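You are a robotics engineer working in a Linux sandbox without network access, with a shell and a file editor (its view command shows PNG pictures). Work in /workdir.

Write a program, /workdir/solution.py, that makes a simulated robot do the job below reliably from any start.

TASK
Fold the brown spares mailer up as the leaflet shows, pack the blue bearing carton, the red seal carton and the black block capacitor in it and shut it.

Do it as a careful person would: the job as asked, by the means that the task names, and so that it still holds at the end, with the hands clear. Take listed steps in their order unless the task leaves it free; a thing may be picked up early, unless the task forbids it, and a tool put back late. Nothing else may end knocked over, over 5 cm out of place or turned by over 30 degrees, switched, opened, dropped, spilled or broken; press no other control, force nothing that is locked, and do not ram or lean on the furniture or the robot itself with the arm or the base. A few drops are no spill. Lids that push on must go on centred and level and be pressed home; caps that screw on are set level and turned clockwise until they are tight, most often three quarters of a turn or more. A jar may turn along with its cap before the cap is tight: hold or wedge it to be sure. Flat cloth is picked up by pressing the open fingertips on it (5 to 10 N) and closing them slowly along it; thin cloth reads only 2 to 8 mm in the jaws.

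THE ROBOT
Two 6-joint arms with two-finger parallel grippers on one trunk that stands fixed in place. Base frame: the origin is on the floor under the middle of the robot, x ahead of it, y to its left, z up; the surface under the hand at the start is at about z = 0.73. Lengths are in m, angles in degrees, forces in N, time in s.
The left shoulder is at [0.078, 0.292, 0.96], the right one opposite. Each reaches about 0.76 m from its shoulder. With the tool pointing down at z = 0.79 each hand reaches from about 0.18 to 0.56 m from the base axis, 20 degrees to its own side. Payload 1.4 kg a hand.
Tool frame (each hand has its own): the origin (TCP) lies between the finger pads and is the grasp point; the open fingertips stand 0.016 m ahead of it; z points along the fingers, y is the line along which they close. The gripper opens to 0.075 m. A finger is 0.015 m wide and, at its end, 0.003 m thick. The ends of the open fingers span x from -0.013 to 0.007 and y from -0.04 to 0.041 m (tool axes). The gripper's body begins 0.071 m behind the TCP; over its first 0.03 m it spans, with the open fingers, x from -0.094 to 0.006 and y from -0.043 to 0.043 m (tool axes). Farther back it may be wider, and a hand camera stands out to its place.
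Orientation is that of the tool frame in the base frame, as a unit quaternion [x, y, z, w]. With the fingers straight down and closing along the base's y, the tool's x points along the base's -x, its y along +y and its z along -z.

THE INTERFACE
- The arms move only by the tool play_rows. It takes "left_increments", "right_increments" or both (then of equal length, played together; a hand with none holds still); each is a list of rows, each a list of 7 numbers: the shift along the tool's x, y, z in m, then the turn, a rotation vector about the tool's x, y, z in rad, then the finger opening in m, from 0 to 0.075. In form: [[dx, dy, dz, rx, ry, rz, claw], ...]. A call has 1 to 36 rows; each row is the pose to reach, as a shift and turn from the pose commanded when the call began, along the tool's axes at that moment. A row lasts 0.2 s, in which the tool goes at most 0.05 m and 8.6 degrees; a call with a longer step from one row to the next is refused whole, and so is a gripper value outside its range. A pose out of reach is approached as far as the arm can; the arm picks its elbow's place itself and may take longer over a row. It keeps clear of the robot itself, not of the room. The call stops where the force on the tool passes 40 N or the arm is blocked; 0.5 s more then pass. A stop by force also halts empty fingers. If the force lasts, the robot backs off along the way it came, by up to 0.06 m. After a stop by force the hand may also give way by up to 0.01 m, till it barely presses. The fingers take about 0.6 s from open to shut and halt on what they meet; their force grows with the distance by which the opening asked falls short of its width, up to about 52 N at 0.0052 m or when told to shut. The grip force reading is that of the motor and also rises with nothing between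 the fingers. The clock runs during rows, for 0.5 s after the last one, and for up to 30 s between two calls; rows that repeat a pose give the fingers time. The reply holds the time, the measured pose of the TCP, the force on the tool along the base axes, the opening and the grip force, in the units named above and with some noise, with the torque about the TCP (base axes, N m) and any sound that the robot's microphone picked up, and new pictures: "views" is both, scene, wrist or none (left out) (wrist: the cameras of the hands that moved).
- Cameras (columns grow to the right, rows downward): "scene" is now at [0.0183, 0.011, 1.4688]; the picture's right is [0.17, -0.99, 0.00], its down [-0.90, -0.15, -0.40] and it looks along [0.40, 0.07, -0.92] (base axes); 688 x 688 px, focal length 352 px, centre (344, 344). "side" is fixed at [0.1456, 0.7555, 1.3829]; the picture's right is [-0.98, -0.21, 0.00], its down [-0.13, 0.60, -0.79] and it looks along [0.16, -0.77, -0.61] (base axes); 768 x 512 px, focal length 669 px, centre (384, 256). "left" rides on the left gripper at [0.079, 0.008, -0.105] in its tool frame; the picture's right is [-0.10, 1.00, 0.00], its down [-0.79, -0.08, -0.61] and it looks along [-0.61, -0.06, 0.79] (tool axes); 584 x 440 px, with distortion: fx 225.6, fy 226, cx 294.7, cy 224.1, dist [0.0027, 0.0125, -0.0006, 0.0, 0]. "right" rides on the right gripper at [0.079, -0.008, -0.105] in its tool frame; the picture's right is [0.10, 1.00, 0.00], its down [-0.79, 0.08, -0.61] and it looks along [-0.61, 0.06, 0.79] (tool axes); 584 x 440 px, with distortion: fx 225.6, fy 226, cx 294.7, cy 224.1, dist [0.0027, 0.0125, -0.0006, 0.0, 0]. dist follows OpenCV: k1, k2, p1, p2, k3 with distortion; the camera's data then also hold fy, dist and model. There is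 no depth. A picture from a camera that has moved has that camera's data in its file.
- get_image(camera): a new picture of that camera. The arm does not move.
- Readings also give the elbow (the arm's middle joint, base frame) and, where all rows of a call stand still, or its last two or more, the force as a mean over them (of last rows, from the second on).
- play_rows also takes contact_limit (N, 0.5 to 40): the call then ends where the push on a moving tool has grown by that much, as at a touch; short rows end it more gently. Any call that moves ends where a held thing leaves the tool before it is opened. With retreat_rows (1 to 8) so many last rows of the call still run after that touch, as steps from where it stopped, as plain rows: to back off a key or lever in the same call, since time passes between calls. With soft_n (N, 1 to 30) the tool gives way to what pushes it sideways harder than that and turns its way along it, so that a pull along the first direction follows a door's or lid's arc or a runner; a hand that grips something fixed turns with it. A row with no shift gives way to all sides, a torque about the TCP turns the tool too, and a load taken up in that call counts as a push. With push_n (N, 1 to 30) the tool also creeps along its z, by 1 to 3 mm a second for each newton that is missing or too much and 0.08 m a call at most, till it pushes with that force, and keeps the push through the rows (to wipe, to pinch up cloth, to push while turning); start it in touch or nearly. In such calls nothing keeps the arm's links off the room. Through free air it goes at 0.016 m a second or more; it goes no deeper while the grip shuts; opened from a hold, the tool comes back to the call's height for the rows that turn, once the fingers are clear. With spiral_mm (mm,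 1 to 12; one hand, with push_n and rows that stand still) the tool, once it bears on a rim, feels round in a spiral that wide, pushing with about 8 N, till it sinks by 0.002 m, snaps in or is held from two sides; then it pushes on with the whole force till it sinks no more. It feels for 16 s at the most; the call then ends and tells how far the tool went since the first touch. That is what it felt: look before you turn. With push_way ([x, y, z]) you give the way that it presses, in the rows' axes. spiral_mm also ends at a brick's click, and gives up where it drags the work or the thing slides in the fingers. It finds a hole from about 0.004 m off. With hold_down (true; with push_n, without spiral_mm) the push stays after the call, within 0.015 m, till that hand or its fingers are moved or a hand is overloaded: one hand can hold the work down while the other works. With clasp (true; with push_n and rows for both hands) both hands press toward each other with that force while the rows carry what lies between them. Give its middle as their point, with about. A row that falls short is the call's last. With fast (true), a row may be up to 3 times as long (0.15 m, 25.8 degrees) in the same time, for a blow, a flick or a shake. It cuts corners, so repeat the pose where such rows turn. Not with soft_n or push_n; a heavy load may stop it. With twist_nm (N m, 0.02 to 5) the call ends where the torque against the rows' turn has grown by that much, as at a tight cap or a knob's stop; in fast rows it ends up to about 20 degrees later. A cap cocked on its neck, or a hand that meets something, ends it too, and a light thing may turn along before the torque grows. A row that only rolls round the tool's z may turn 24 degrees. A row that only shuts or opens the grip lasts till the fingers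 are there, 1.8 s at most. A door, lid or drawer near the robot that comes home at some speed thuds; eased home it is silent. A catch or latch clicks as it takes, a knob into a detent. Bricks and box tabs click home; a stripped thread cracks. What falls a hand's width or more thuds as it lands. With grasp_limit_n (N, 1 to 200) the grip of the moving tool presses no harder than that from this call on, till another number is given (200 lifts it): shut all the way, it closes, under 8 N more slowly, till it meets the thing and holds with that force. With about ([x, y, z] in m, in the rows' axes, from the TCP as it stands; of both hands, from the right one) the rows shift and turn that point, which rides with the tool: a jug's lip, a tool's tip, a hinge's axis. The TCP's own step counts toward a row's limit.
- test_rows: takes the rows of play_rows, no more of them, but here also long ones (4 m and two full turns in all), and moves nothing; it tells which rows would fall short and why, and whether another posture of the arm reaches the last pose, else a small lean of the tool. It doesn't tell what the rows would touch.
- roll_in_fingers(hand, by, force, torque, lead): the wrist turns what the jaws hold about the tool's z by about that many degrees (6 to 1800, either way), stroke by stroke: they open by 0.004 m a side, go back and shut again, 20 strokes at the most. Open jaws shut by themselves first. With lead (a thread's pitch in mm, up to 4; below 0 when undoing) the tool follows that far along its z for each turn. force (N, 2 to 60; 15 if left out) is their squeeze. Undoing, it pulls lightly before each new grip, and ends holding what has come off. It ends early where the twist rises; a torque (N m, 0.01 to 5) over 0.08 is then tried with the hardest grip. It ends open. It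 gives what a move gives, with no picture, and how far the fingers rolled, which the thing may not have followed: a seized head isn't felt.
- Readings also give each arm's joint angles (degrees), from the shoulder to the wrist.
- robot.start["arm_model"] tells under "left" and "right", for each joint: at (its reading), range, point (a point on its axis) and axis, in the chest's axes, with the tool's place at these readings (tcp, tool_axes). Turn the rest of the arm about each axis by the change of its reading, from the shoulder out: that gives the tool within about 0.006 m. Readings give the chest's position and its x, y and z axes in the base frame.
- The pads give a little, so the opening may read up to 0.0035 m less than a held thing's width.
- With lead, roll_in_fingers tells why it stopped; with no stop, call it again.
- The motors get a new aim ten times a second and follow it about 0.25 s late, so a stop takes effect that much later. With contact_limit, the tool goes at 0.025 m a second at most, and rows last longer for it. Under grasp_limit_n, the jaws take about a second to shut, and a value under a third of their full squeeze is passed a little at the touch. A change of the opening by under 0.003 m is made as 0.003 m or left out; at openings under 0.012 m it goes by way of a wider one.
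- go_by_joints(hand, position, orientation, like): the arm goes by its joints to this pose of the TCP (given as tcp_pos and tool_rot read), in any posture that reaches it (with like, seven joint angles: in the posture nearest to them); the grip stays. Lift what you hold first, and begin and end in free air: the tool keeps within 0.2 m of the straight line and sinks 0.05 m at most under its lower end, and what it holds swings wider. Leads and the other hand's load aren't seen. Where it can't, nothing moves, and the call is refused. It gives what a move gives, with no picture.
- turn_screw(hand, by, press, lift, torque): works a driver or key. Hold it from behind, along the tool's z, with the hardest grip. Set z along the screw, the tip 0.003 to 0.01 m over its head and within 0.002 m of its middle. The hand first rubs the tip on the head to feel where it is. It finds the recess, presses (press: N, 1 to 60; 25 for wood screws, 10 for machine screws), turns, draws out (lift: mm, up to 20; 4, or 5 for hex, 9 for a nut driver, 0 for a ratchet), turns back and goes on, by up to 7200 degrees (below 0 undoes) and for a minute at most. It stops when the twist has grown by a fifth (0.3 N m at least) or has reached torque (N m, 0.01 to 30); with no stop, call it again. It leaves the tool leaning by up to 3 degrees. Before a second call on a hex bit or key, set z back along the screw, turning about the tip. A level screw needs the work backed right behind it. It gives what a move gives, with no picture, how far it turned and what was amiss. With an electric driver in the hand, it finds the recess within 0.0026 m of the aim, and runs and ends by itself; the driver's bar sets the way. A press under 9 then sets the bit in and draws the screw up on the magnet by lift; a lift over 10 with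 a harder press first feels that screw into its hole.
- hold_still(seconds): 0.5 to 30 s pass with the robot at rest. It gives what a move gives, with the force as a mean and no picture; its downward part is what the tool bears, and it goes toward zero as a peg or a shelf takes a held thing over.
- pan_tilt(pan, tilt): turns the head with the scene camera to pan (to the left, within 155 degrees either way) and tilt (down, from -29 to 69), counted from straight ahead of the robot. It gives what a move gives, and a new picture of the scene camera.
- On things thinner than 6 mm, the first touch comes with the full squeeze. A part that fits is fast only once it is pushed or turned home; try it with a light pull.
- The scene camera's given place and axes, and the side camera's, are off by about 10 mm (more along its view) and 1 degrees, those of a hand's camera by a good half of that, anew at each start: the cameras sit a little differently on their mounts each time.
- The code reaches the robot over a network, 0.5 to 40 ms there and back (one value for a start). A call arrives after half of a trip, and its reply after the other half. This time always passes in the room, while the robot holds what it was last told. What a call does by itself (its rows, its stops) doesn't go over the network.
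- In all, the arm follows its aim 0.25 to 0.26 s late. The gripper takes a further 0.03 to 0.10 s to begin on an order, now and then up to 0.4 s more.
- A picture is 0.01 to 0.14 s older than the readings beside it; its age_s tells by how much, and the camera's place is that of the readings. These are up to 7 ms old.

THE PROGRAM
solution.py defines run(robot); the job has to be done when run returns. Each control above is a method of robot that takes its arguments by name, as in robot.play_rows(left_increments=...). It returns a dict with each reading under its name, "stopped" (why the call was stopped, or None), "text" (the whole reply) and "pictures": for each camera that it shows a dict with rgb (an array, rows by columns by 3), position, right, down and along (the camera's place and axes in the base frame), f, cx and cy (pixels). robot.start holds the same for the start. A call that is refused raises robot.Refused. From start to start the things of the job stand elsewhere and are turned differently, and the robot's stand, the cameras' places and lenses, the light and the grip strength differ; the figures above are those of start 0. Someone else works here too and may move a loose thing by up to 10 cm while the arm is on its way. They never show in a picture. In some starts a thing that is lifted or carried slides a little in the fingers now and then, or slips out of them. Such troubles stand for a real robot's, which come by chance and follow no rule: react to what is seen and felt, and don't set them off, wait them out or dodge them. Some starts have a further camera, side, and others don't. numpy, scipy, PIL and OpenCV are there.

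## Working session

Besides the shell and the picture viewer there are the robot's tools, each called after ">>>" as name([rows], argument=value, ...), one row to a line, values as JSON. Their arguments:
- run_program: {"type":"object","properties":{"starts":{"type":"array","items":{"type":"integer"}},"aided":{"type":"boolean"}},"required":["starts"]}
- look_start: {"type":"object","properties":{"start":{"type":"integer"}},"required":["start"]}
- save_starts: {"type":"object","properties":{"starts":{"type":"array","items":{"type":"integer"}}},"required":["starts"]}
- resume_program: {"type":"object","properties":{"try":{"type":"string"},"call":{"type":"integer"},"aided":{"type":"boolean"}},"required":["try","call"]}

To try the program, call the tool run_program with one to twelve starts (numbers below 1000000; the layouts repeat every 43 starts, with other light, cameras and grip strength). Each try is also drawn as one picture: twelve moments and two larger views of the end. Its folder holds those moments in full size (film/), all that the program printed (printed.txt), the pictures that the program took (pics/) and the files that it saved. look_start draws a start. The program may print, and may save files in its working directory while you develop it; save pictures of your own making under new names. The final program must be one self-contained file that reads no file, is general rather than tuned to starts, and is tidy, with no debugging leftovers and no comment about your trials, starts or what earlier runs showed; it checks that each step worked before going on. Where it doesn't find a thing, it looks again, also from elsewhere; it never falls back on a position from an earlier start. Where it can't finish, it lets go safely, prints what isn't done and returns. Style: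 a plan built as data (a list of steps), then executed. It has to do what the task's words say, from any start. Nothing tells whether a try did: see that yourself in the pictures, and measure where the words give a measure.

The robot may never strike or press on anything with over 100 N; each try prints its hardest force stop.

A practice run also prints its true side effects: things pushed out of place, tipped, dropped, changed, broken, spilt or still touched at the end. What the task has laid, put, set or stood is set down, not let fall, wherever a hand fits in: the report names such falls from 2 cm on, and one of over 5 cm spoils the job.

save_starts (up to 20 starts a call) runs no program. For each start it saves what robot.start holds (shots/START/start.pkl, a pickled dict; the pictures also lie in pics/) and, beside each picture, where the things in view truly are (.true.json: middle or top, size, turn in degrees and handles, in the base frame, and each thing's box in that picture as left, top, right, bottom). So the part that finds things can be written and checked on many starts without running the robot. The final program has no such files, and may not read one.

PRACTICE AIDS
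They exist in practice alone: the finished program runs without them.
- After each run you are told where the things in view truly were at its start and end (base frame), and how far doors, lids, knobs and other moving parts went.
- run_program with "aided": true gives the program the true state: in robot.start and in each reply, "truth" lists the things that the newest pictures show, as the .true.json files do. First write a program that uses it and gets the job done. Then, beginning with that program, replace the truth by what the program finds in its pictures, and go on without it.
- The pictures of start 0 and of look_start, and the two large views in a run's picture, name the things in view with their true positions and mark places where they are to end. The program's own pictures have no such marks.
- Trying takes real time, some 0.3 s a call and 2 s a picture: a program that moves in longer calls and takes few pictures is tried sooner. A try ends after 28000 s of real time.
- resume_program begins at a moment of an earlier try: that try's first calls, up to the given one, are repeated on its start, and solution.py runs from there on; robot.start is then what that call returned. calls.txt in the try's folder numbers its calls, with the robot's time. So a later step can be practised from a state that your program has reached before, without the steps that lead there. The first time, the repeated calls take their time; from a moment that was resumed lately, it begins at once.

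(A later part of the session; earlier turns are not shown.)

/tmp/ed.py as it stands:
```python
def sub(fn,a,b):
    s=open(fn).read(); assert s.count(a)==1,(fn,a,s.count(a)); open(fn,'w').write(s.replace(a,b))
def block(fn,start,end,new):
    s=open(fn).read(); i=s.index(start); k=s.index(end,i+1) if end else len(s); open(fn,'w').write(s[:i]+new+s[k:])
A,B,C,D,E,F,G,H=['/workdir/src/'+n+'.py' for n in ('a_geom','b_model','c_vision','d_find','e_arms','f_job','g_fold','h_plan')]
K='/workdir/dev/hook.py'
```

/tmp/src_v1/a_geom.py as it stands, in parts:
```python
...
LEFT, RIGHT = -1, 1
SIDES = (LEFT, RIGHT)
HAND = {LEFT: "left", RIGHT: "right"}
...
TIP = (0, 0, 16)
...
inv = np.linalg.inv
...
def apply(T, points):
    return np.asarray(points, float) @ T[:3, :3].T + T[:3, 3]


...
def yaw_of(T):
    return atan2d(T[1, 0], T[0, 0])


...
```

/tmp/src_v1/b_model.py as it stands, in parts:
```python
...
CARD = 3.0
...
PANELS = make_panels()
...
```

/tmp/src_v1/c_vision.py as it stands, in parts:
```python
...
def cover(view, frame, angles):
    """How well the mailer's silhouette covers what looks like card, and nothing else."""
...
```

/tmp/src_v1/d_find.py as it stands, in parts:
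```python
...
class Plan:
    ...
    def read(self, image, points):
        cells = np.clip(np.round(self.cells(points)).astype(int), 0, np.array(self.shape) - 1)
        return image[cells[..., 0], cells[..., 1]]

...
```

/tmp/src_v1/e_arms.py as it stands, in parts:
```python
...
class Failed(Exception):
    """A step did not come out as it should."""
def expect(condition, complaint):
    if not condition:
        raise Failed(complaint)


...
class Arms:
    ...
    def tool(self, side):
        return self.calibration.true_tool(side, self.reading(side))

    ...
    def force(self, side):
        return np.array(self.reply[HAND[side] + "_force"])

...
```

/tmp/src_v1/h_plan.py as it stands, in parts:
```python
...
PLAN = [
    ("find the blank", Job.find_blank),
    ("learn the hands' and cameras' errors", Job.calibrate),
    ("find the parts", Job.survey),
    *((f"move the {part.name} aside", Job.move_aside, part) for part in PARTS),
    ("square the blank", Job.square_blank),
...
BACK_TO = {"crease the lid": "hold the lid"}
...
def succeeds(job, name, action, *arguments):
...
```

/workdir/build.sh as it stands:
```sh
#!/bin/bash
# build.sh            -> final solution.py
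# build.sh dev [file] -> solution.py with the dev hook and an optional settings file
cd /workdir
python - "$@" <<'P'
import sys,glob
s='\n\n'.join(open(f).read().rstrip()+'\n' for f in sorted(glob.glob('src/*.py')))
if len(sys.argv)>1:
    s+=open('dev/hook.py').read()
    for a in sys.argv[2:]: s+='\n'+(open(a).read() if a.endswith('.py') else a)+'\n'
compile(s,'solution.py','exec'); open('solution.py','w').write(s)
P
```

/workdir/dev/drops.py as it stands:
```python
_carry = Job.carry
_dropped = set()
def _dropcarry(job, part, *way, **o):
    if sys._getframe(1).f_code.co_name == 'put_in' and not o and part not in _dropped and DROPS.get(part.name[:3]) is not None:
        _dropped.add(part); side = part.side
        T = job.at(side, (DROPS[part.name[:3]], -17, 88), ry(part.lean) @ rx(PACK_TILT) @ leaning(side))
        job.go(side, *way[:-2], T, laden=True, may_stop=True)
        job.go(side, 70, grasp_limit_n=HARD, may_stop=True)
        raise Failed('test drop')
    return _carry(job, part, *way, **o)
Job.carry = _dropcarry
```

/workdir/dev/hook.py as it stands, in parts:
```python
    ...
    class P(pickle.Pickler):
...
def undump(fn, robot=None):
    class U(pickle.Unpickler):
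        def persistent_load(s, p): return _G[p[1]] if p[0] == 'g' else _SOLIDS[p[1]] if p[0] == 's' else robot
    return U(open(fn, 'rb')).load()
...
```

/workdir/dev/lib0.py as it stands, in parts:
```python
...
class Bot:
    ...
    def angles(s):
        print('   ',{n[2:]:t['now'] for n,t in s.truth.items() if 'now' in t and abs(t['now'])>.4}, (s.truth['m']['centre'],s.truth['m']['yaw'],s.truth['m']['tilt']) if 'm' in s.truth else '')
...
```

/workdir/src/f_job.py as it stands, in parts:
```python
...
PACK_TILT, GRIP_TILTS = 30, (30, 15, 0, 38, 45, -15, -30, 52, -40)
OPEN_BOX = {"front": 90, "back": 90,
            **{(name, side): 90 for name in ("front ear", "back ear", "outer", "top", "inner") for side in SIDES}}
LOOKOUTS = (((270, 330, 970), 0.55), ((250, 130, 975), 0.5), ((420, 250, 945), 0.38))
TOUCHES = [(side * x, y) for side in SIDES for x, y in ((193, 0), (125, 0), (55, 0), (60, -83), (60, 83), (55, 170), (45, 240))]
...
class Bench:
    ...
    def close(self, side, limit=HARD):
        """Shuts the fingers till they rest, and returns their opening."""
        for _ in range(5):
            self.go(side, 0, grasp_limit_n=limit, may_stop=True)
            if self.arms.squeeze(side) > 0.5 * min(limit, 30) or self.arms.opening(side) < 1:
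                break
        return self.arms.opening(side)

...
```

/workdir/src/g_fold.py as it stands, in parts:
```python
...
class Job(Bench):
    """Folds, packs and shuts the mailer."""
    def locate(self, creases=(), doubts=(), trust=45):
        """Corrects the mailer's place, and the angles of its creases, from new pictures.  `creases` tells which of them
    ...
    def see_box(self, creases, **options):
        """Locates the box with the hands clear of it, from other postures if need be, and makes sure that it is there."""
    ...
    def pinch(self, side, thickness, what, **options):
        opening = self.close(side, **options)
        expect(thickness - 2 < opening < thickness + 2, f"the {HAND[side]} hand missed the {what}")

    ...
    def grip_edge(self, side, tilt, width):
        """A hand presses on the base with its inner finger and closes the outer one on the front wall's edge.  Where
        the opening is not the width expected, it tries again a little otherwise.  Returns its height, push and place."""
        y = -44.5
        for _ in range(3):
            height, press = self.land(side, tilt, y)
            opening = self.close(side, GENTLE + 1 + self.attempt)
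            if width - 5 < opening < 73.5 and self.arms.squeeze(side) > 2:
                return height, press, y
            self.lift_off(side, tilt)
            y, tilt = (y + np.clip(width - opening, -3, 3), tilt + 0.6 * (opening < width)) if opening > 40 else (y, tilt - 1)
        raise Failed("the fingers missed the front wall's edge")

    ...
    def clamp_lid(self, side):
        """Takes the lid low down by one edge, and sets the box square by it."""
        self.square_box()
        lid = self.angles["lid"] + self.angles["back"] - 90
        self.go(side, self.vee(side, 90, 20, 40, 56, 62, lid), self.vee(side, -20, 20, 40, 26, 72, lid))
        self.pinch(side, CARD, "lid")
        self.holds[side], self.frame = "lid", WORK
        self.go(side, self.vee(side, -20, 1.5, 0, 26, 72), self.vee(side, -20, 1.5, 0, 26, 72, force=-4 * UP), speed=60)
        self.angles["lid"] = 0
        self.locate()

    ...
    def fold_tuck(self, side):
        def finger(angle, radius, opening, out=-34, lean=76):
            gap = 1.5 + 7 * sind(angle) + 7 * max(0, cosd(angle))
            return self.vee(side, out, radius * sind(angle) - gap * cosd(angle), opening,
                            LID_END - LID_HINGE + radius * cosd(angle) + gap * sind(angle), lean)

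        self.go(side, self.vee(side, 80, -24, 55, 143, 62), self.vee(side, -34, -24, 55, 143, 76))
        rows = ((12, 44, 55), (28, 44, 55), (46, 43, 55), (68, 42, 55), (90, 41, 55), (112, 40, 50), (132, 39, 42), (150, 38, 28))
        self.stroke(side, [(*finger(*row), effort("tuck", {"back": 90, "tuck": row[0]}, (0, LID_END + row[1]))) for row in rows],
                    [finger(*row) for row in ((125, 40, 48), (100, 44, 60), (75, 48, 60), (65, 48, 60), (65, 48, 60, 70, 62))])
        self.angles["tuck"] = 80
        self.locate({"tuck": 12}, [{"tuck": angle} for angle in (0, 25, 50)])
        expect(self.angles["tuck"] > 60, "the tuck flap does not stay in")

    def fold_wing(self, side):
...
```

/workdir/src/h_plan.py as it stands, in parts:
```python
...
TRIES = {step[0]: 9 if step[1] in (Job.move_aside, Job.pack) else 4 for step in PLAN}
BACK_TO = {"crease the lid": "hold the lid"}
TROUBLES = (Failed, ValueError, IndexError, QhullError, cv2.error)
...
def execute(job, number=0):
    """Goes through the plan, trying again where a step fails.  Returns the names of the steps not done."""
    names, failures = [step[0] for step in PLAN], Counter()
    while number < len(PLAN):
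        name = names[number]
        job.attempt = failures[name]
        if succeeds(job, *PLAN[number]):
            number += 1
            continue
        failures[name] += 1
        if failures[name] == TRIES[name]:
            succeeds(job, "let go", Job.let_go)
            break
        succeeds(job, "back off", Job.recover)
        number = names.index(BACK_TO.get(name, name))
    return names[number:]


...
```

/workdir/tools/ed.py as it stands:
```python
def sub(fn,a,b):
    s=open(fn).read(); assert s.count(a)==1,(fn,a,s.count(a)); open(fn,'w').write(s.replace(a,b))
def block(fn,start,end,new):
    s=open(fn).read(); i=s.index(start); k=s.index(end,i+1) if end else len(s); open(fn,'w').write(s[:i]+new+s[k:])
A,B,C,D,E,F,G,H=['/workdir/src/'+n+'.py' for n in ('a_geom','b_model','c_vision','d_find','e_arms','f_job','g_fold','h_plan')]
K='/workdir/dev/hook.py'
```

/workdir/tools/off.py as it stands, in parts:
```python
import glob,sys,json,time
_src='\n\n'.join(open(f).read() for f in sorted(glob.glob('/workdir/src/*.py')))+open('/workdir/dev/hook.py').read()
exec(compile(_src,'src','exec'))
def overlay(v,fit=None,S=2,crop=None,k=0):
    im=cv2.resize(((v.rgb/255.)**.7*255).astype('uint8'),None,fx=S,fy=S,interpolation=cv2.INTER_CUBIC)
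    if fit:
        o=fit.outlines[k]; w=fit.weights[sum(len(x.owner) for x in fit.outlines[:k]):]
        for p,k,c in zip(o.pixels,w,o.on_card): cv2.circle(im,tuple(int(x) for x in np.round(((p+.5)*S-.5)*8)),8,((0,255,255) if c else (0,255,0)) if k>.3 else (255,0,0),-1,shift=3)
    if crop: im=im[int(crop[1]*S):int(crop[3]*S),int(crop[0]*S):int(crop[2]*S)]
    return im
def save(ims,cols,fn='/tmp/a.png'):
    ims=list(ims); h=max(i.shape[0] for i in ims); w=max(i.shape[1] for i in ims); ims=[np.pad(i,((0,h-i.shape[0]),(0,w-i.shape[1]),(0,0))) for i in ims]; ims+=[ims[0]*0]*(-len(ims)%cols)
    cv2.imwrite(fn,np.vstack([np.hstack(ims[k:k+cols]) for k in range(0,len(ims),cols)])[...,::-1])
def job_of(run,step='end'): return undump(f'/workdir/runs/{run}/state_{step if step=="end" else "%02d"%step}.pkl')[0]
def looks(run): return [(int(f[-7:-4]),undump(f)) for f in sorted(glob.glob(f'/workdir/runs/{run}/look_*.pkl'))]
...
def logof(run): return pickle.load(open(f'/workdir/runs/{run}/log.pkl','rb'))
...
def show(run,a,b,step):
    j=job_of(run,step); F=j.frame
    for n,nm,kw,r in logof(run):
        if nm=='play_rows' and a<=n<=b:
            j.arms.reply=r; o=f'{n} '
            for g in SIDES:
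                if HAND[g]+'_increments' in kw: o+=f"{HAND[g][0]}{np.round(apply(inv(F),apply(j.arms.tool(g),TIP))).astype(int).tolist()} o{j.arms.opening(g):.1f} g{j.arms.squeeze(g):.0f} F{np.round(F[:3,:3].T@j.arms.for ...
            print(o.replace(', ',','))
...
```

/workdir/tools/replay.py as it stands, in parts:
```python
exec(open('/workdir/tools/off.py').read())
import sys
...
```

View /tmp/a.png

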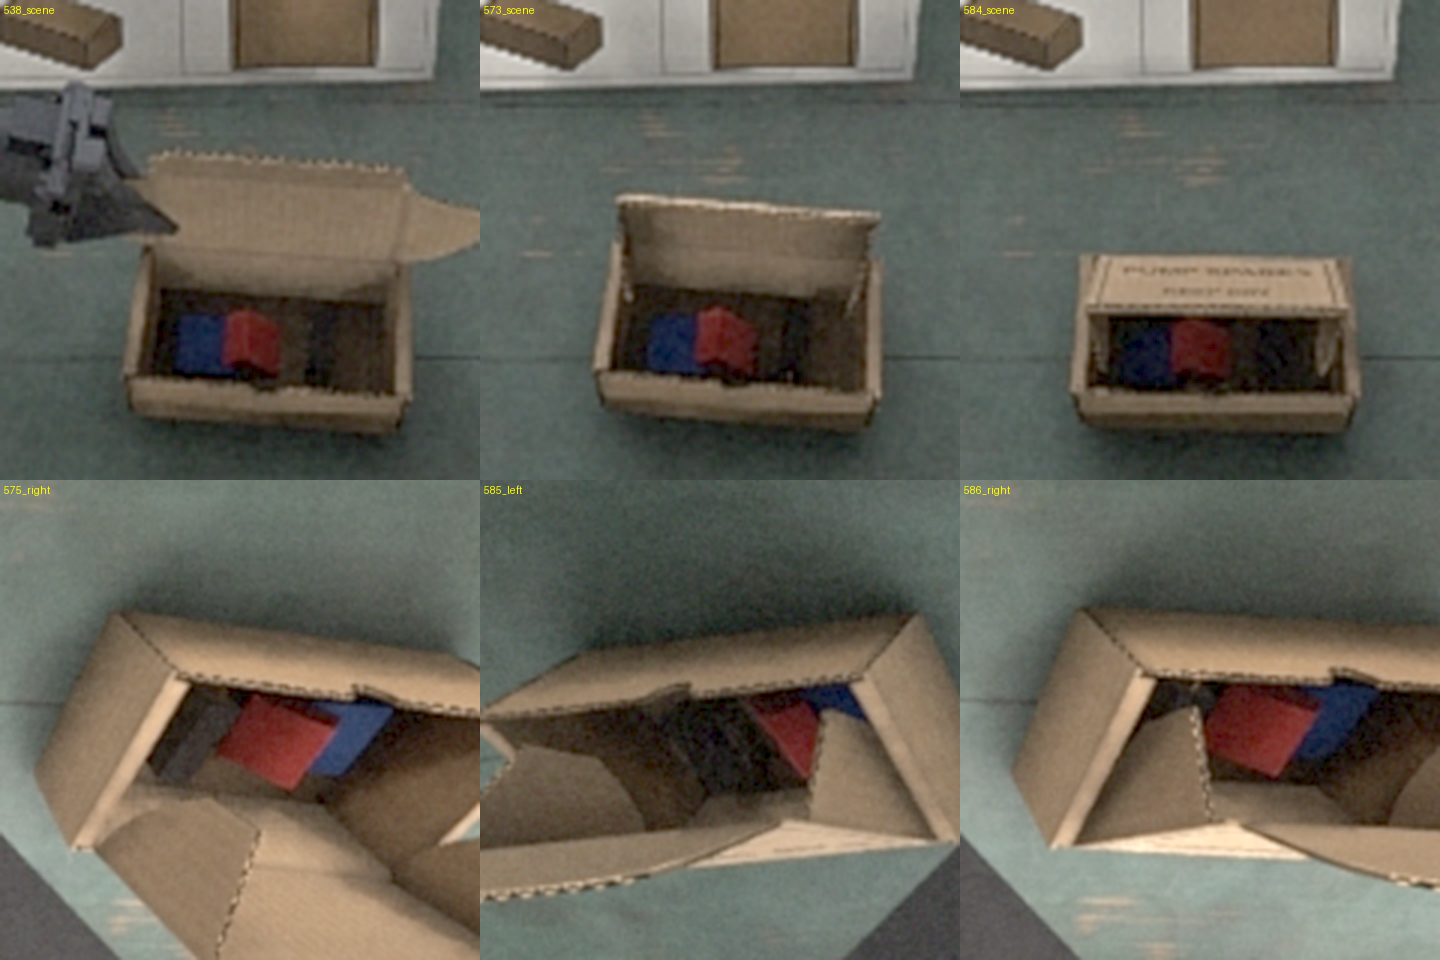

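```bash
cd /workdir && python3 - <<'EOF'
exec(open('/workdir/tools/off.py').read())
import os
a,b=[undump(f'runs/125_start263/state_{k}.pkl')[1] for k in (23,24)]; show('125_start263',a,b,23)
for run in sorted(glob.glob('runs/12[2-7]_*')):
    if not os.path.exists(run+'/state_24.pkl'): continue
    (j,a),(j2,b)=[undump(f'{run}/state_{k}.pkl') for k in (23,24)]; F=j.frame; fz=[];yl=[]
    for n,nm,kw,r in logof(run[5:]):
        if nm=='play_rows' and a<n<=b:
            j.arms.reply=r; fz.append(j.arms.force(RIGHT)[2]); yl.append(apply(inv(F),apply(j.arms.tool(LEFT),TIP))[1])
    j8=undump(f'{run}/state_28.pkl')[0] if os.path.exists(run+'/state_28.pkl') else j2
    print(run[5:].replace('start',''),f'F{max(fz):.0f} dy{yl[0]-min(yl):.0f} yaw{yaw_of(F)+90:.0f}>{yaw_of(j2.frame)+90:.0f} t{j2.angles["tuck"]:.0f}/{j8.angles["tuck"]:.0f}',end=' | ')
EOF
```

```text
366 r[49,104,207] o55.1 g0 F[0,1,1] 
367 l[-65,50,93] o2.2 g54 F[-1,-2,4] r[48,76,208] o54.8 g0 F[2,3,0] 
368 l[-65,49,93] o2.2 g54 F[-2,-3,6] r[48,71,207] o54.8 g0 F[1,3,2] 
369 l[-65,48,94] o2.2 g54 F[-2,-2,3] r[48,62,206] o54.8 g0 F[2,5,5] 
370 l[-65,48,94] o2.2 g54 F[-4,-4,4] r[48,59,205] o54.8 g0 F[4,4,5] 
371 l[-64,47,94] o2.2 g54 F[-3,-5,2] r[48,47,196] o54.8 g0 F[3,4,6] 
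372 l[-64,47,94] o2.2 g54 F[-3,-4,3] r[48,43,192] o54.8 g0 F[3,3,6] 
373 l[-63,46,94] o2.2 g54 F[-2,-2,3] r[48,35,175] o54.8 g0 F[-3,1,6] 
374 l[-62,45,95] o2.2 g54 F[-2,-1,0] r[50,34,158] o51.4 g0 F[1,1,7] 
375 l[-62,44,95] o2.2 g54 F[-1,3,3] r[50,37,146] o42.9 g0 F[0,-2,5] 
376 l[-61,43,95] o2.2 g54 F[-2,4,2] r[51,38,138] o31.4 g1 F[0,-2,4] 
377 l[-61,43,95] o2.2 g54 F[-1,4,2] r[51,37,136] o28.5 g0 F[-2,0,1] 
378 l[-63,46,93] o2.2 g54 F[0,1,5] r[151,43,196] o60.3 g0 F[-1,-2,0] 
122_227 F6 dy5 yaw1>0 t83/82 | 122_228 F6 dy6 yaw0>0 t84/84 | 122_229 F6 dy6 yaw0>-0 t79/79 | 122_230 F7 dy6 yaw0>-0 t82/83 | 122_231 F8 dy7 yaw0>-0 t87/82 | 122_232 F6 dy5 yaw0>-0 t82/82 | 122_233 F6 dy7 yaw0>-0 t83/82 | 122_234 F5 dy4 yaw0>-0 t82/80 | 122_235 F7 dy5 yaw1>-0 t83/81 | 122_236 F7 dy9 yaw0>1 t85/83 | 122_237 F6 dy5 yaw-0>-1 t80/78 | 122_238 F8 dy6 yaw0>-1 t82/81 | 123_239 F7 dy4 yaw1>-0 t83/80 | 123_240 F7 dy5 yaw0>-0 t83/82 | 123_241 F6 dy4 yaw1>-0 t84/83 | 123_242 F6 dy7 yaw0>-1 t81/79 | 123_243 F6 dy6 yaw0>-0 t84/83 | 123_244 F6 dy5 yaw-0>-1 t82/80 | 123_245 F7 dy6 yaw-0>-1 t82/81 | 123_246 F6 dy6 yaw0>-1 t79/79 | 123_247 F6 dy5 yaw0>-1 t84/84 | 123_248 F8 dy6 yaw0>0 t85/86 | 123_249 F9 dy6 yaw-0>-0 t83/82 | 123_250 F6 dy4 yaw1>1 t83/84 | 125_262 F6 dy6 yaw-0>-0 t84/84 | 125_263 F7 dy5 yaw-0>-0 t82/79 | 125_264 F7 dy5 yaw1>-0 t84/82 | 125_265 F6 dy6 yaw-0>-1 t82/82 | 125_266 F6 dy8 yaw-0>-1 t79/80 | 125_267 F5 dy5 yaw0>-0 t80/80 | 125_269 F7 dy7 yaw0>0 t82/82 | 125_270 F6 dy6 yaw0>-0 t82/82 | 125_271 F6 dy8 yaw0>-0 t85/82 | 125_272 F6 dy8 yaw-0>-1 t83/82 | 125_273 F7 dy5 yaw-1>-1 t81/83 | 126_268 F6 dy7 yaw0>-0 t82/82 | 127_263 F38 dy12 yaw-0>-3 t112/127 | 
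```

```bash
cd /workdir && cat > /tmp/tt.py <<'EOF'
exec(open('/workdir/tools/off.py').read())
import os
n=0;odd=[]
for run in sorted(glob.glob('runs/1[01]*')+glob.glob('runs/12[01]*')):
    try: (j,a),(j2,b)=[undump(f'{run}/state_{k}.pkl') for k in (23,24)]
    except Exception: continue
    if j.stepname!='fold the tuck flap': continue
    fz=[r['right_force'][2] for k,nm,kw,r in logof(run[5:]) if nm=='play_rows' and a<k<=b]; n+=1
    if max(fz)>10 or not 75<j2.angles['tuck']<92: odd.append((run[5:],round(max(fz)),round(j2.angles['tuck'])))
print(n,odd)
run='127_start263'
L=[(k,l) for k,l in looks(run) if l['step']=='fold the tuck flap']; print([k for k,l in L])
j=job_of(run,23); k,l=L[-1]
print(PANELS['wing',LEFT].outline.round())
EOF
python3 /tmp/tt.py; sed -n '/    def locate(/,/def see_box/p' src/g_fold.py; sed -n '/^def locate/,/^class Plan/p;/    def cover/,/^def locate/p' src/*.py | head -60
```

```text
28 [('120_start220', 10, 83)]
[499]
[[ -82.  115.]
 [-103.  123.]
 [-122.  138.]
 [-136.  159.]
 [-136.  187.]
 [ -82.  207.]]
    def locate(self, creases=(), doubts=(), trust=45):
        """Corrects the mailer's place, and the angles of its creases, from new pictures.  `creases` tells which of them
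        may be far off, and how far; `doubts` are quite other angles, taken if they fit better by more than `trust`.
        Returns the scene camera's view."""
        views = self.views()
        loose = {**{name: 2.5 for name in PANELS if PANELS[name].parent}, **dict(creases)}
        frame = self.frame if self.holds else follow(views[0], self.frame, self.angles)
        fits = [locate(views, frame, {**self.angles, **doubt}, loose) for doubt in ({}, *doubts)]
        fit = fits[0]
        if doubts:
            scores = [sum(cover(view, other.frame, other.angles) for view in views) + trust * (other is fit) for other in fits]
            fit = fits[np.argmax(scores)]
        self.frame, self.angles = fit.frame, fit.angles
        return views[0]

    def see_box(self, creases, **options):
def locate(views, frame, angles, creases):
    """Fits the mailer's frame and crease angles to the views; creases tells how far each may be off."""
    def place(v):
        return frame @ nudge((v[0], v[1], 0, 0, 0, v[2])), {**angles, **{name: angles[name] + d for name, d in zip(creases, v[3:])}}

    return EdgeFit(views, place, (8, 8, 3, *creases.values()), (12, 9, 6, 4, 4))
# ---------------------------------------------------------------- finding things on the bench

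class Plan:
```

```bash
cd /workdir && cat > /tmp/tt2.py <<'EOF'
exec(open('/workdir/tools/off.py').read())
def test(run):
    j=job_of(run,23); k,l=[(k,l) for k,l in looks(run) if l['step']=='fold the tuck flap'][0]
    views=l['views']; loose={**{n:2.5 for n in PANELS if PANELS[n].parent},'tuck':12}
    out=[];fits=[]
    for t in (80,0,25,50,115):
        f=locate(views,l['frame'],{**l['angles'],'tuck':t},loose); fits.append(f)
        out.append(f"{t}>{f.angles['tuck']:.0f},l{f.angles['lid']:.0f},y{yaw_of(f.frame)+90:.0f}:{sum(cover(v,f.frame,f.angles) for v in views):.0f}")
    print(run,*out); return views,fits
v,f=test('127_start263'); v2,f2=test('125_start263')
save([overlay(v[0],f[0],4,(284,285,404,405)),overlay(v[0],f[3],4,(284,285,404,405)),overlay(v2[0],f2[0],4,(284,285,404,405)),
      overlay(v[2],None,2,(300,100,540,340)),overlay(v2[2],None,2,(300,100,540,340)),overlay(v2[0],None,4,(284,285,404,405))],3)
EOF
python3 /tmp/tt2.py
```

```text
127_start263 80>112,l-4,y-3:964 0>19,l-1,y-2:995 25>19,l-0,y-2:994 50>53,l-4,y-3:971 115>123,l-5,y-3:966
125_start263 80>82,l1,y-0:926 0>0,l0,y-1:882 25>25,l1,y-1:896 50>47,l1,y-0:908 115>83,l1,y-0:927
```

View /tmp/a.png

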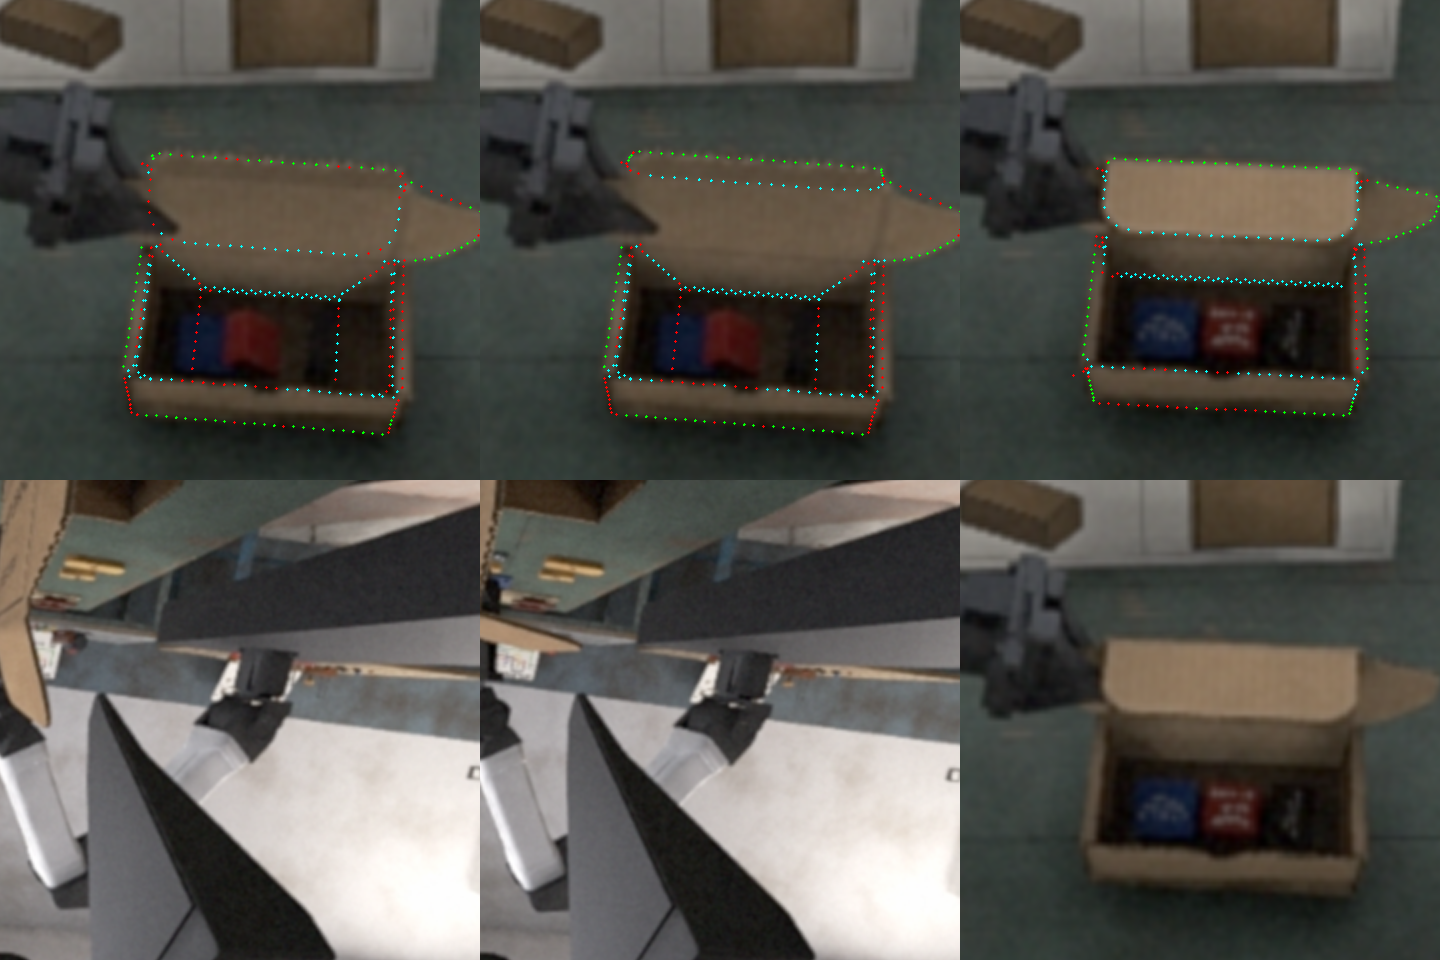

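```bash
cd /workdir && cat > /tmp/tt3.py <<'EOF'
exec(open('/workdir/tools/off.py').read())
from multiprocessing import Pool
import os
def test(run):
    k,l=[(k,l) for k,l in looks(run) if l['step']=='fold the tuck flap'][0]
    views=l['views']; loose={**{n:2.5 for n in PANELS if PANELS[n].parent},'tuck':12}; S=[]
    for t in (80,0,25,50):
        f=locate(views,l['frame'],{**l['angles'],'tuck':t},loose); S.append((sum(cover(v,f.frame,f.angles) for v in views),f.angles['tuck']))
    return round(S[0][0]-max([s for s,a in S[1:] if a<60],default=0))
runs=[r[5:] for r in sorted(glob.glob('runs/12[2-6]_*')) if os.path.exists(r+'/state_24.pkl')]
if __name__=='__main__':
    with Pool(2) as P: print(sorted(P.map(test,runs)))
EOF
timeout 550 python3 /tmp/tt3.py; grep -n '"inner", side): \|"top", side): \|("inner", side)\]\|("top", side)\]' src/g_fold.py | head
```

```text
[-12, 2, 4, 9, 10, 11, 12, 13, 13, 13, 13, 13, 14, 14, 14, 14, 15, 15, 15, 15, 15, 16, 16, 17, 17, 17, 17, 17, 18, 19, 19, 19, 21, 21, 22, 31]
347:        self.angles.update({("top", side): 50, ("inner", side): 50})
355:        self.angles.update({("outer", side): 90, ("top", side): 82, ("inner", side): 98,
359:        self.locate({("top", side): 8, ("inner", side): 8})
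```

```bash
cd /workdir && sed -n 352,362p src/g_fold.py && python3 - <<'EOF'
exec(open('/workdir/tools/ed.py').read())
import glob
fn=[f for f in sorted(glob.glob('/workdir/src/*.py')) if 'OPEN_BOX = ' in open(f).read()][0]
block(fn,'OPEN_BOX = ','LOOKOUTS','''SIDE_WALL = {"front ear": 90, "back ear": 90, "outer": 90, "top": 82, "inner": 98}
OPEN_BOX = {"front": 90, "back": 90, **{(name, side): angle for name, angle in SIDE_WALL.items() for side in SIDES}}
''')
sub(G,'''        for _ in range(3):
            self.see_box({"lid": 5})
''','''        for _ in range(3):
            self.angles.update(OPEN_BOX)
            self.see_box({"lid": 5})
''')
sub(G,'''        self.locate({"tuck": 12}, [{"tuck": angle} for angle in (0, 25, 50)])
        expect(self.angles["tuck"] > 60, "the tuck flap does not stay in")
''','''        self.locate({"tuck": 12}, [{"tuck": angle} for angle in (0, 25, 50)], trust=20)
        expect(60 < self.angles["tuck"] < 102, "the tuck flap does not stay in")
''')
sub(G,'''        self.pinch(side, CARD, "lid")
''','''        expect(CARD - 2 < self.close(side) < 4 * CARD, f"the {HAND[side]} hand missed the lid")
''')
sub(H,'BACK_TO = {"crease the lid": "hold the lid"}','BACK_TO = {"fold the tuck flap": "hold the lid", "crease the lid": "hold the lid"}')
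sub(H,'succeeds(job, "back off", Job.recover)','succeeds(job, "back off", Job.let_go if name in BACK_TO else Job.recover)')
EOF
cat > dev/force.py <<'EOF'
def _once(name):
    i = [s[0] for s in PLAN].index(name); f = PLAN[i][1]
    def g(job, *a):
        f(job, *a)
        if not job.attempt: raise Failed('forced')
    PLAN[i] = (name, g, *PLAN[i][2:])
EOF
./build.sh dev dev/drops.py dev/force.py "VERBOSE=lambda i: i>21; DROPS=dict(blu=-101,red=-84,bla=86); _once('fold the tuck flap')"
```

```text
            if self.arms.clicks == clicks:
                self.seat_tab(side, opening)
        expect(self.arms.clicks > clicks, "the tab did not click")
        self.angles.update({("outer", side): 90, ("top", side): 82, ("inner", side): 98,
                            ("back ear", side): 90, ("front ear", side): 90})
        self.holds[side] = "wall"
        self.let_wall(-side)
        self.locate({("top", side): 8, ("inner", side): 8})
        self.bring(side, 12)

    def hold_anew(self, side):
```

>>> resume_program(try="125_start263", call=302)

```text
start 263: the program ran to its end; ended at 774 s after 275 calls; force stops 0; side effects: pk capacitor was dropped, not set down; red seal carton was let fall 5 cm into its place; black block capacitor was let fall 6 cm into its place; picture: runs/128_start263/film.png
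truly, at the start (base frame, m): brown spares mailer middle [0.219, 0.015, 0.731], turned -90.0 degrees; blue bearing carton middle [0.466, 0.137, 0.738], turned -54.0 degrees; brown spares mailer inside top [0.223, 0.015, 0.733], turned -90.0 degrees; red seal carton middle [0.366, 0.256, 0.74], turned 113.0 degrees; black block capacitor middle [0.304, -0.255, 0.739], turned 109.0 degrees; brown spares mailer right back ear middle [0.301, -0.097, 0.731], turned to 0.0 degrees (shut 90.0, open 0.0); brown spares mailer right outer wall middle [0.22, -0.11, 0.731], turned to -0.0 degrees (shut 90.0, open 0.0); brown spares mailer left back ear middle [0.301, 0.128, 0.731], turned to 0.0 degrees (shut 90.0, open 0.0); brown spares mailer right wall top middle [0.22, -0.145, 0.731], turned to -0.0 degrees (shut 90.0, open 0.0); brown spares mailer back wall middle [0.303, 0.015, 0.731], turned to -0.0 degrees (shut 90.0, open 0.0); brown spares mailer left lid wing middle [0.384, 0.12, 0.731], turned to 0.0 degrees (shut 90.0, open 0.0); brown spares mailer left outer wall middle [0.219, 0.14, 0.731], turned to -0.0 degrees (shut 90.0, open 0.0); brown spares mailer right inner wall middle [0.22, -0.179, 0.731], turned to -0.0 degrees (shut 90.0, open 0.0); brown spares mailer right front ear middle [0.138, -0.097, 0.731], turned to -0.0 degrees (shut 90.0, open 0.0); brown spares mailer left wall top middle [0.219, 0.175, 0.731], turned to -0.0 degrees (shut 90.0, open 0.0); brown spares mailer right lid wing middle [0.384, -0.09, 0.731], turned to 0.0 degrees (shut 90.0, open 0.0)
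truly, at the end (base frame, m): brown spares mailer middle [0.377, -0.023, 0.731], turned -92.0 degrees; blue bearing carton middle [0.378, 0.022, 0.741], turned 86.0 degrees; red seal carton middle [0.367, 0.029, 0.76], turned -95.0 degrees; brown spares mailer right wall top middle [0.373, -0.113, 0.795], turned to 80.5 degrees (shut 90.0, open 0.0); brown spares mailer left wall top middle [0.381, 0.067, 0.795], turned to 79.7 degrees (shut 90.0, open 0.0); brown spares mailer right outer wall middle [0.373, -0.117, 0.763], turned to 89.6 degrees (shut 90.0, open 0.0); brown spares mailer right inner wall middle [0.373, -0.109, 0.765], turned to 98.7 degrees (shut 90.0, open 0.0); brown spares mailer right lid wing middle [0.375, -0.1, 0.77], turned to 103.2 degrees (shut 90.0, open 0.0); brown spares mailer left outer wall middle [0.381, 0.07, 0.763], turned to 89.6 degrees (shut 90.0, open 0.0); brown spares mailer left inner wall middle [0.381, 0.063, 0.765], turned to 99.5 degrees (shut 90.0, open 0.0); brown spares mailer left lid wing middle [0.382, 0.055, 0.77], turned to 99.2 degrees (shut 90.0, open 0.0); large former block middle [0.27, 0.49, 0.736], turned -8.0 degrees; brown spares mailer lid middle [0.377, -0.023, 0.792], turned to 91.2 degrees (shut 90.0, open 0.0); brown spares mailer front wall middle [0.325, -0.021, 0.763], turned to 89.2 degrees (shut 90.0, open 0.0); brown spares mailer tuck flap middle [0.328, -0.021, 0.762], turned to 88.4 degrees (shut 90.0, open 0.0); steel clamp collar middle [0.395, 0.505, 0.735], turned -90.0 degrees
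truly, parts that move: brown spares mailer right back ear turns from 90 (shut) to 0 (open) degrees: 0 at the start, 0 to 89.5 on the way, 89.5 at the end; brown spares mailer right outer wall turns from 90 (shut) to 0 (open) degrees: -0 at the start, -0 to 89.6 on the way, 89.6 at the end; brown spares mailer left back ear turns from 90 (shut) to 0 (open) degrees: 0 at the start, 0 to 89.5 on the way, 89.5 at the end; brown spares mailer right wall top turns from 90 (shut) to 0 (open) degrees: -0 at the start, -0 to 80.5 on the way, 80.5 at the end; brown spares mailer back wall turns from 90 (shut) to 0 (open) degrees: -0 at the start, -0 to 91.2 on the way, 91.2 at the end; brown spares mailer left lid wing turns from 90 (shut) to 0 (open) degrees: 0 at the start, -1 to 172 on the way, 99.2 at the end; brown spares mailer left outer wall turns from 90 (shut) to 0 (open) degrees: -0 at the start, -0 to 89.7 on the way, 89.6 at the end; brown spares mailer right inner wall turns from 90 (shut) to 0 (open) degrees: -0 at the start, -0 to 99 on the way, 98.7 at the end
resume 127_start263/state_19.pkl 19
19 [302-315] FAIL 384,-1,-90 lid-3 :: pack the blue bearing carton: test drop
   blu None
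20 [378-391] FAIL 387,-2,-90 lid-4 :: pack the red seal carton: test drop
   red [-54.9 -13.4]
20 [396-412] FAIL 388,-2,-90 lid-3 :: pack the red seal carton: the red seal carton lay in the way of the lid's flaps
   red [-46.9 -11.3]
21 [433-446] FAIL 387,-3,-90 lid-3 :: pack the black block capacitor: test drop
   bla [ 57.1 -12.5]
21 [451-467] FAIL 387,-2,-91 lid-2 :: pack the black block capacitor: the black block capacitor lay in the way of the lid's flaps
22 [478] hold the lid: 392,-4,-90
23 [487-507] FAIL 385,-5,-90 tuck82 :: fold the tuck flap: forced
22 [513] hold the lid: 389,-8,-91
23 [522] fold the tuck flap: 381,-4,-90 tuck89
24 [536] fold the right wing: 
25 [547] let the lid go: 
26 [549] fold the left wing: 
27 [560] crease the lid: 385,-4,-91 lid15 tuck88 wL99 wR103
28 [566] shut the lid: 379,-5,-90 lid81
UNDONE []
```

```bash
cd /workdir && python3 - <<'EOF'
exec(open('/workdir/tools/ed.py').read())
sub(G,'''        self.angles.update({("outer", side): 90, ("top", side): 82, ("inner", side): 98,
                            ("back ear", side): 90, ("front ear", side): 90})
''','''        self.angles.update({(name, side): angle for name, angle in SIDE_WALL.items()})
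''')
EOF
./build.sh dev dev/force.py "VERBOSE=lambda i: True; _once('crease the lid')"; python3 -c "
exec(open('/workdir/tools/off.py').read()); print([undump(f'runs/125_start{s}/state_27.pkl')[1] for s in (263,264,271)])"
```

```text
[405, 452, 420]
```

>>> resume_program(try="125_start264", call=452)

```text
start 264: the program ran to its end; ended at 696 s after 81 calls; force stops 0; side effects: none; picture: runs/129_start264/film.png
truly, at the start (base frame, m): brown spares mailer middle [0.312, -0.058, 0.731], turned -74.0 degrees; blue bearing carton middle [0.412, 0.263, 0.738], turned -47.0 degrees; brown spares mailer inside top [0.316, -0.057, 0.733], turned -74.0 degrees; red seal carton middle [0.45, 0.169, 0.74], turned 80.0 degrees; black block capacitor middle [0.291, -0.366, 0.739], turned -10.0 degrees; brown spares mailer right inner wall middle [0.367, -0.244, 0.731], turned to -0.0 degrees (shut 90.0, open 0.0); brown spares mailer right wall top middle [0.357, -0.211, 0.731], turned to -0.0 degrees (shut 90.0, open 0.0); brown spares mailer left back ear middle [0.359, 0.073, 0.731], turned to 0.0 degrees (shut 90.0, open 0.0); brown spares mailer right outer wall middle [0.347, -0.178, 0.731], turned to -0.0 degrees (shut 90.0, open 0.0); brown spares mailer left lid wing middle [0.44, 0.089, 0.731], turned to 0.0 degrees (shut 90.0, open 0.0); brown spares mailer right back ear middle [0.422, -0.143, 0.731], turned to 0.0 degrees (shut 90.0, open 0.0); brown spares mailer left wall top middle [0.267, 0.095, 0.731], turned to -0.0 degrees (shut 90.0, open 0.0); brown spares mailer left inner wall middle [0.258, 0.128, 0.731], turned to -0.0 degrees (shut 90.0, open 0.0); brown spares mailer left outer wall middle [0.277, 0.062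, 0.731], turned to -0.0 degrees (shut 90.0, open 0.0); brown spares mailer right front ear middle [0.265, -0.189, 0.731], turned to -0.0 degrees (shut 90.0, open 0.0); brown spares mailer right lid wing middle [0.499, -0.113, 0.731], turned to 0.0 degrees (shut 90.0, open 0.0)
truly, at the end (base frame, m): brown spares mailer middle [0.395, -0.015, 0.731], turned -81.0 degrees; blue bearing carton middle [0.384, 0.03, 0.741], turned -83.0 degrees; brown spares mailer inside top [0.399, -0.015, 0.733], turned -81.0 degrees; red seal carton middle [0.394, -0.012, 0.743], turned 93.0 degrees; black block capacitor middle [0.399, -0.06, 0.742], turned -172.0 degrees; brown spares mailer right wall top middle [0.409, -0.105, 0.795], turned to 80.5 degrees (shut 90.0, open 0.0); brown spares mailer left wall top middle [0.38, 0.074, 0.795], turned to 79.8 degrees (shut 90.0, open 0.0); brown spares mailer right outer wall middle [0.409, -0.108, 0.763], turned to 89.6 degrees (shut 90.0, open 0.0); brown spares mailer right inner wall middle [0.408, -0.101, 0.765], turned to 98.8 degrees (shut 90.0, open 0.0); brown spares mailer right lid wing middle [0.408, -0.091, 0.77], turned to 103.2 degrees (shut 90.0, open 0.0); brown spares mailer left front ear middle [0.352, 0.069, 0.762], turned to 89.5 degrees (shut 90.0, open 0.0); brown spares mailer left outer wall middle [0.38, 0.077, 0.763], turned to 89.6 degrees (shut 90.0, open 0.0); brown spares mailer left inner wall middle [0.381, 0.07, 0.765], turned to 99.4 degrees (shut 90.0, open 0.0); brown spares mailer right back ear middle [0.437, -0.1, 0.761], turned to 89.5 degrees (shut 90.0, open 0.0); brown spares mailer left lid wing middle [0.384, 0.061, 0.77], turned to 102.4 degrees (shut 90.0, open 0.0); brown spares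 mailer left back ear middle [0.408, 0.078, 0.761], turned to 89.5 degrees (shut 90.0, open 0.0)
truly, parts that move: brown spares mailer right inner wall turns from 90 (shut) to 0 (open) degrees: -0 at the start, -0 to 108.9 on the way, 98.8 at the end; brown spares mailer right wall top turns from 90 (shut) to 0 (open) degrees: -0 at the start, -0.1 to 98.1 on the way, 80.5 at the end; brown spares mailer left back ear turns from 90 (shut) to 0 (open) degrees: 0 at the start, -0.2 to 169.7 on the way, 89.5 at the end; brown spares mailer right outer wall turns from 90 (shut) to 0 (open) degrees: -0 at the start, -0 to 90.4 on the way, 89.6 at the end; brown spares mailer left lid wing turns from 90 (shut) to 0 (open) degrees: 0 at the start, -1.1 to 172 on the way, 102.4 at the end; brown spares mailer right back ear turns from 90 (shut) to 0 (open) degrees: 0 at the start, 0 to 171.1 on the way, 89.5 at the end; brown spares mailer left wall top turns from 90 (shut) to 0 (open) degrees: -0 at the start, -0.1 to 98.2 on the way, 79.8 at the end; brown spares mailer left inner wall turns from 90 (shut) to 0 (open) degrees: -0 at the start, -0 to 110.4 on the way, 99.4 at the end
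resume 125_start264/state_27.pkl 27
27 [452-461] FAIL 389,-6,-90 lid15 tuck82 wL98 wR102 :: crease the lid: forced
22 [465] hold the lid: 394,-19,-86
23 [474] fold the tuck flap: 394,-17,-84 tuck86
24 [492] fold the right wing: 
25 [503] let the lid go: 
26 [505] fold the left wing: 
27 [516] crease the lid: 400,-19,-84 lid18 tuck81 wL104 wR101
28 [522] shut the lid: 394,-21,-82 lid92
UNDONE []
```

```bash
cd /workdir && ./build.sh dev dev/drops.py "VERBOSE=lambda i: i<22; DROPS=dict(blu=-86,red=-97,bla=94)"
```

```text
(no output)
```

>>> resume_program(try="125_start271", call=311)

```text
start 271: the program ran to its end; ended at 616 s after 221 calls; force stops 0; side effects: none; picture: runs/130_start271/film.png
truly, at the start (base frame, m): brown spares mailer middle [0.37, 0.033, 0.731], turned -99.0 degrees; blue bearing carton middle [0.542, 0.305, 0.738], turned -162.0 degrees; brown spares mailer inside top [0.374, 0.032, 0.733], turned -99.0 degrees; red seal carton middle [0.301, 0.429, 0.74], turned 136.0 degrees; black block capacitor middle [0.464, -0.184, 0.739], turned 17.0 degrees; brown spares mailer right front ear middle [0.271, -0.065, 0.731], turned to -0.0 degrees (shut 90.0, open 0.0); brown spares mailer front wall middle [0.288, 0.046, 0.731], turned to 0.0 degrees (shut 90.0, open 0.0); brown spares mailer right outer wall middle [0.349, -0.091, 0.731], turned to -0.0 degrees (shut 90.0, open 0.0); brown spares mailer right wall top middle [0.344, -0.125, 0.731], turned to -0.0 degrees (shut 90.0, open 0.0); brown spares mailer right inner wall middle [0.338, -0.158, 0.731], turned to -0.0 degrees (shut 90.0, open 0.0); brown spares mailer right back ear middle [0.432, -0.092, 0.731], turned to 0.0 degrees (shut 90.0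, open 0.0); brown spares mailer left front ear middle [0.307, 0.157, 0.731], turned to -0.0 degrees (shut 90.0, open 0.0); brown spares mailer back wall middle [0.452, 0.019, 0.731], turned to -0.0 degrees (shut 90.0, open 0.0); brown spares mailer left inner wall middle [0.401, 0.224, 0.731], turned to -0.0 degrees (shut 90.0, open 0.0); brown spares mailer left wall top middle [0.396, 0.191, 0.731], turned to -0.0 degrees (shut 90.0, open 0.0); brown spares mailer left outer wall middle [0.39, 0.156, 0.731], turned to -0.0 degrees (shut 90.0, open 0.0)
truly, at the end (base frame, m): brown spares mailer middle [0.379, -0.001, 0.731], turned -90.0 degrees; blue bearing carton middle [0.365, 0.088, 0.806], turned 179.0 degrees; brown spares mailer inside top [0.383, -0.001, 0.733], turned -90.0 degrees; red seal carton middle [0.301, 0.429, 0.74], turned 136.0 degrees; black block capacitor middle [0.494, -0.209, 0.739], turned 12.0 degrees; brown spares mailer right lid wing middle [0.432, -0.107, 0.844], turned to 0.3 degrees (shut 90.0, open 0.0); brown spares mailer right wall top middle [0.378, -0.092, 0.795], turned to 80.0 degrees (shut 90.0, open 0.0); brown spares mailer left lid wing middle [0.434, 0.103, 0.844], turned to -1.2 degrees (shut 90.0, open 0.0); brown spares mailer left wall top middle [0.379, 0.089, 0.795], turned to 80.2 degrees (shut 90.0, open 0.0); brown spares mailer right front ear middle [0.349, -0.091, 0.762], turned to 89.4 degrees (shut 90.0, open 0.0); brown spares mailer left front ear middle [0.35, 0.089, 0.762], turned to 89.4 degrees (shut 90.0, open 0.0); brown spares mailer right outer wall middle [0.378, -0.095, 0.763], turned to 89.6 degrees (shut 90.0, open 0.0); brown spares mailer right inner wall middle [0.378, -0.088, 0.765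], turned to 99.2 degrees (shut 90.0, open 0.0); brown spares mailer left outer wall middle [0.38, 0.092, 0.763], turned to 89.6 degrees (shut 90.0, open 0.0); brown spares mailer left inner wall middle [0.379, 0.085, 0.765], turned to 99.1 degrees (shut 90.0, open 0.0); brown spares mailer right back ear middle [0.408, -0.092, 0.762], turned to 89.4 degrees (shut 90.0, open 0.0)
truly, parts that move: brown spares mailer right front ear turns from 90 (shut) to 0 (open) degrees: -0 at the start, -0 to 172 on the way, 89.4 at the end; brown spares mailer front wall turns from 90 (shut) to 0 (open) degrees: 0 at the start, -27.8 to 89.1 on the way, 89.1 at the end; brown spares mailer right outer wall turns from 90 (shut) to 0 (open) degrees: -0 at the start, -0 to 90.4 on the way, 89.6 at the end; brown spares mailer right wall top turns from 90 (shut) to 0 (open) degrees: -0 at the start, -0.1 to 98.2 on the way, 80 at the end; brown spares mailer right inner wall turns from 90 (shut) to 0 (open) degrees: -0 at the start, -0 to 111.1 on the way, 99.2 at the end; brown spares mailer right back ear turns from 90 (shut) to 0 (open) degrees: 0 at the start, 0 to 170.1 on the way, 89.4 at the end; brown spares mailer left front ear turns from 90 (shut) to 0 (open) degrees: -0 at the start, -0 to 172 on the way, 89.4 at the end; brown spares mailer back wall turns from 90 (shut) to 0 (open) degrees: -0 at the start, -0 to 138.8 on the way, 89.1 at the end
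resume 125_start271/state_19.pkl 19
19 [311-324] FAIL 384,-1,-91 lid-4 :: pack the blue bearing carton: test drop
   blu None
19 [329-350] FAIL 385,-2,-91 lid-4 :: pack the blue bearing carton: the blue bearing carton is not to be seen
   blu None
19 [354-375] FAIL 385,-1,-91 lid-3 :: pack the blue bearing carton: the blue bearing carton is not to be seen
   blu None
19 [379-400] FAIL 385,-2,-91 lid-2 :: pack the blue bearing carton: the blue bearing carton is not to be seen
   blu None
19 [404-425] FAIL 385,-2,-91 lid-5 :: pack the blue bearing carton: the blue bearing carton is not to be seen
   blu None
19 [429-450] FAIL 385,-1,-91 lid-4 :: pack the blue bearing carton: the blue bearing carton is not to be seen
   blu None
19 [454-475] FAIL 385,-1,-91 lid-4 :: pack the blue bearing carton: the blue bearing carton is not to be seen
   blu None
19 [479-500] FAIL 385,-1,-91 lid-4 :: pack the blue bearing carton: the blue bearing carton is not to be seen
   blu None
19 [504-525] FAIL 385,-2,-91 lid-3 :: pack the blue bearing carton: the blue bearing carton is not to be seen
UNDONE ['pack the blue bearing carton']
```

```bash
cd /workdir && ./build.sh && cp solution.py /tmp/final_v2.py && python3 -m pyflakes solution.py 2>&1 | head; awk 'length>135' solution.py | wc -l; ./build.sh dev "VERBOSE=lambda i: False"
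```

```text
python3.13: No module named pyflakes
0
```

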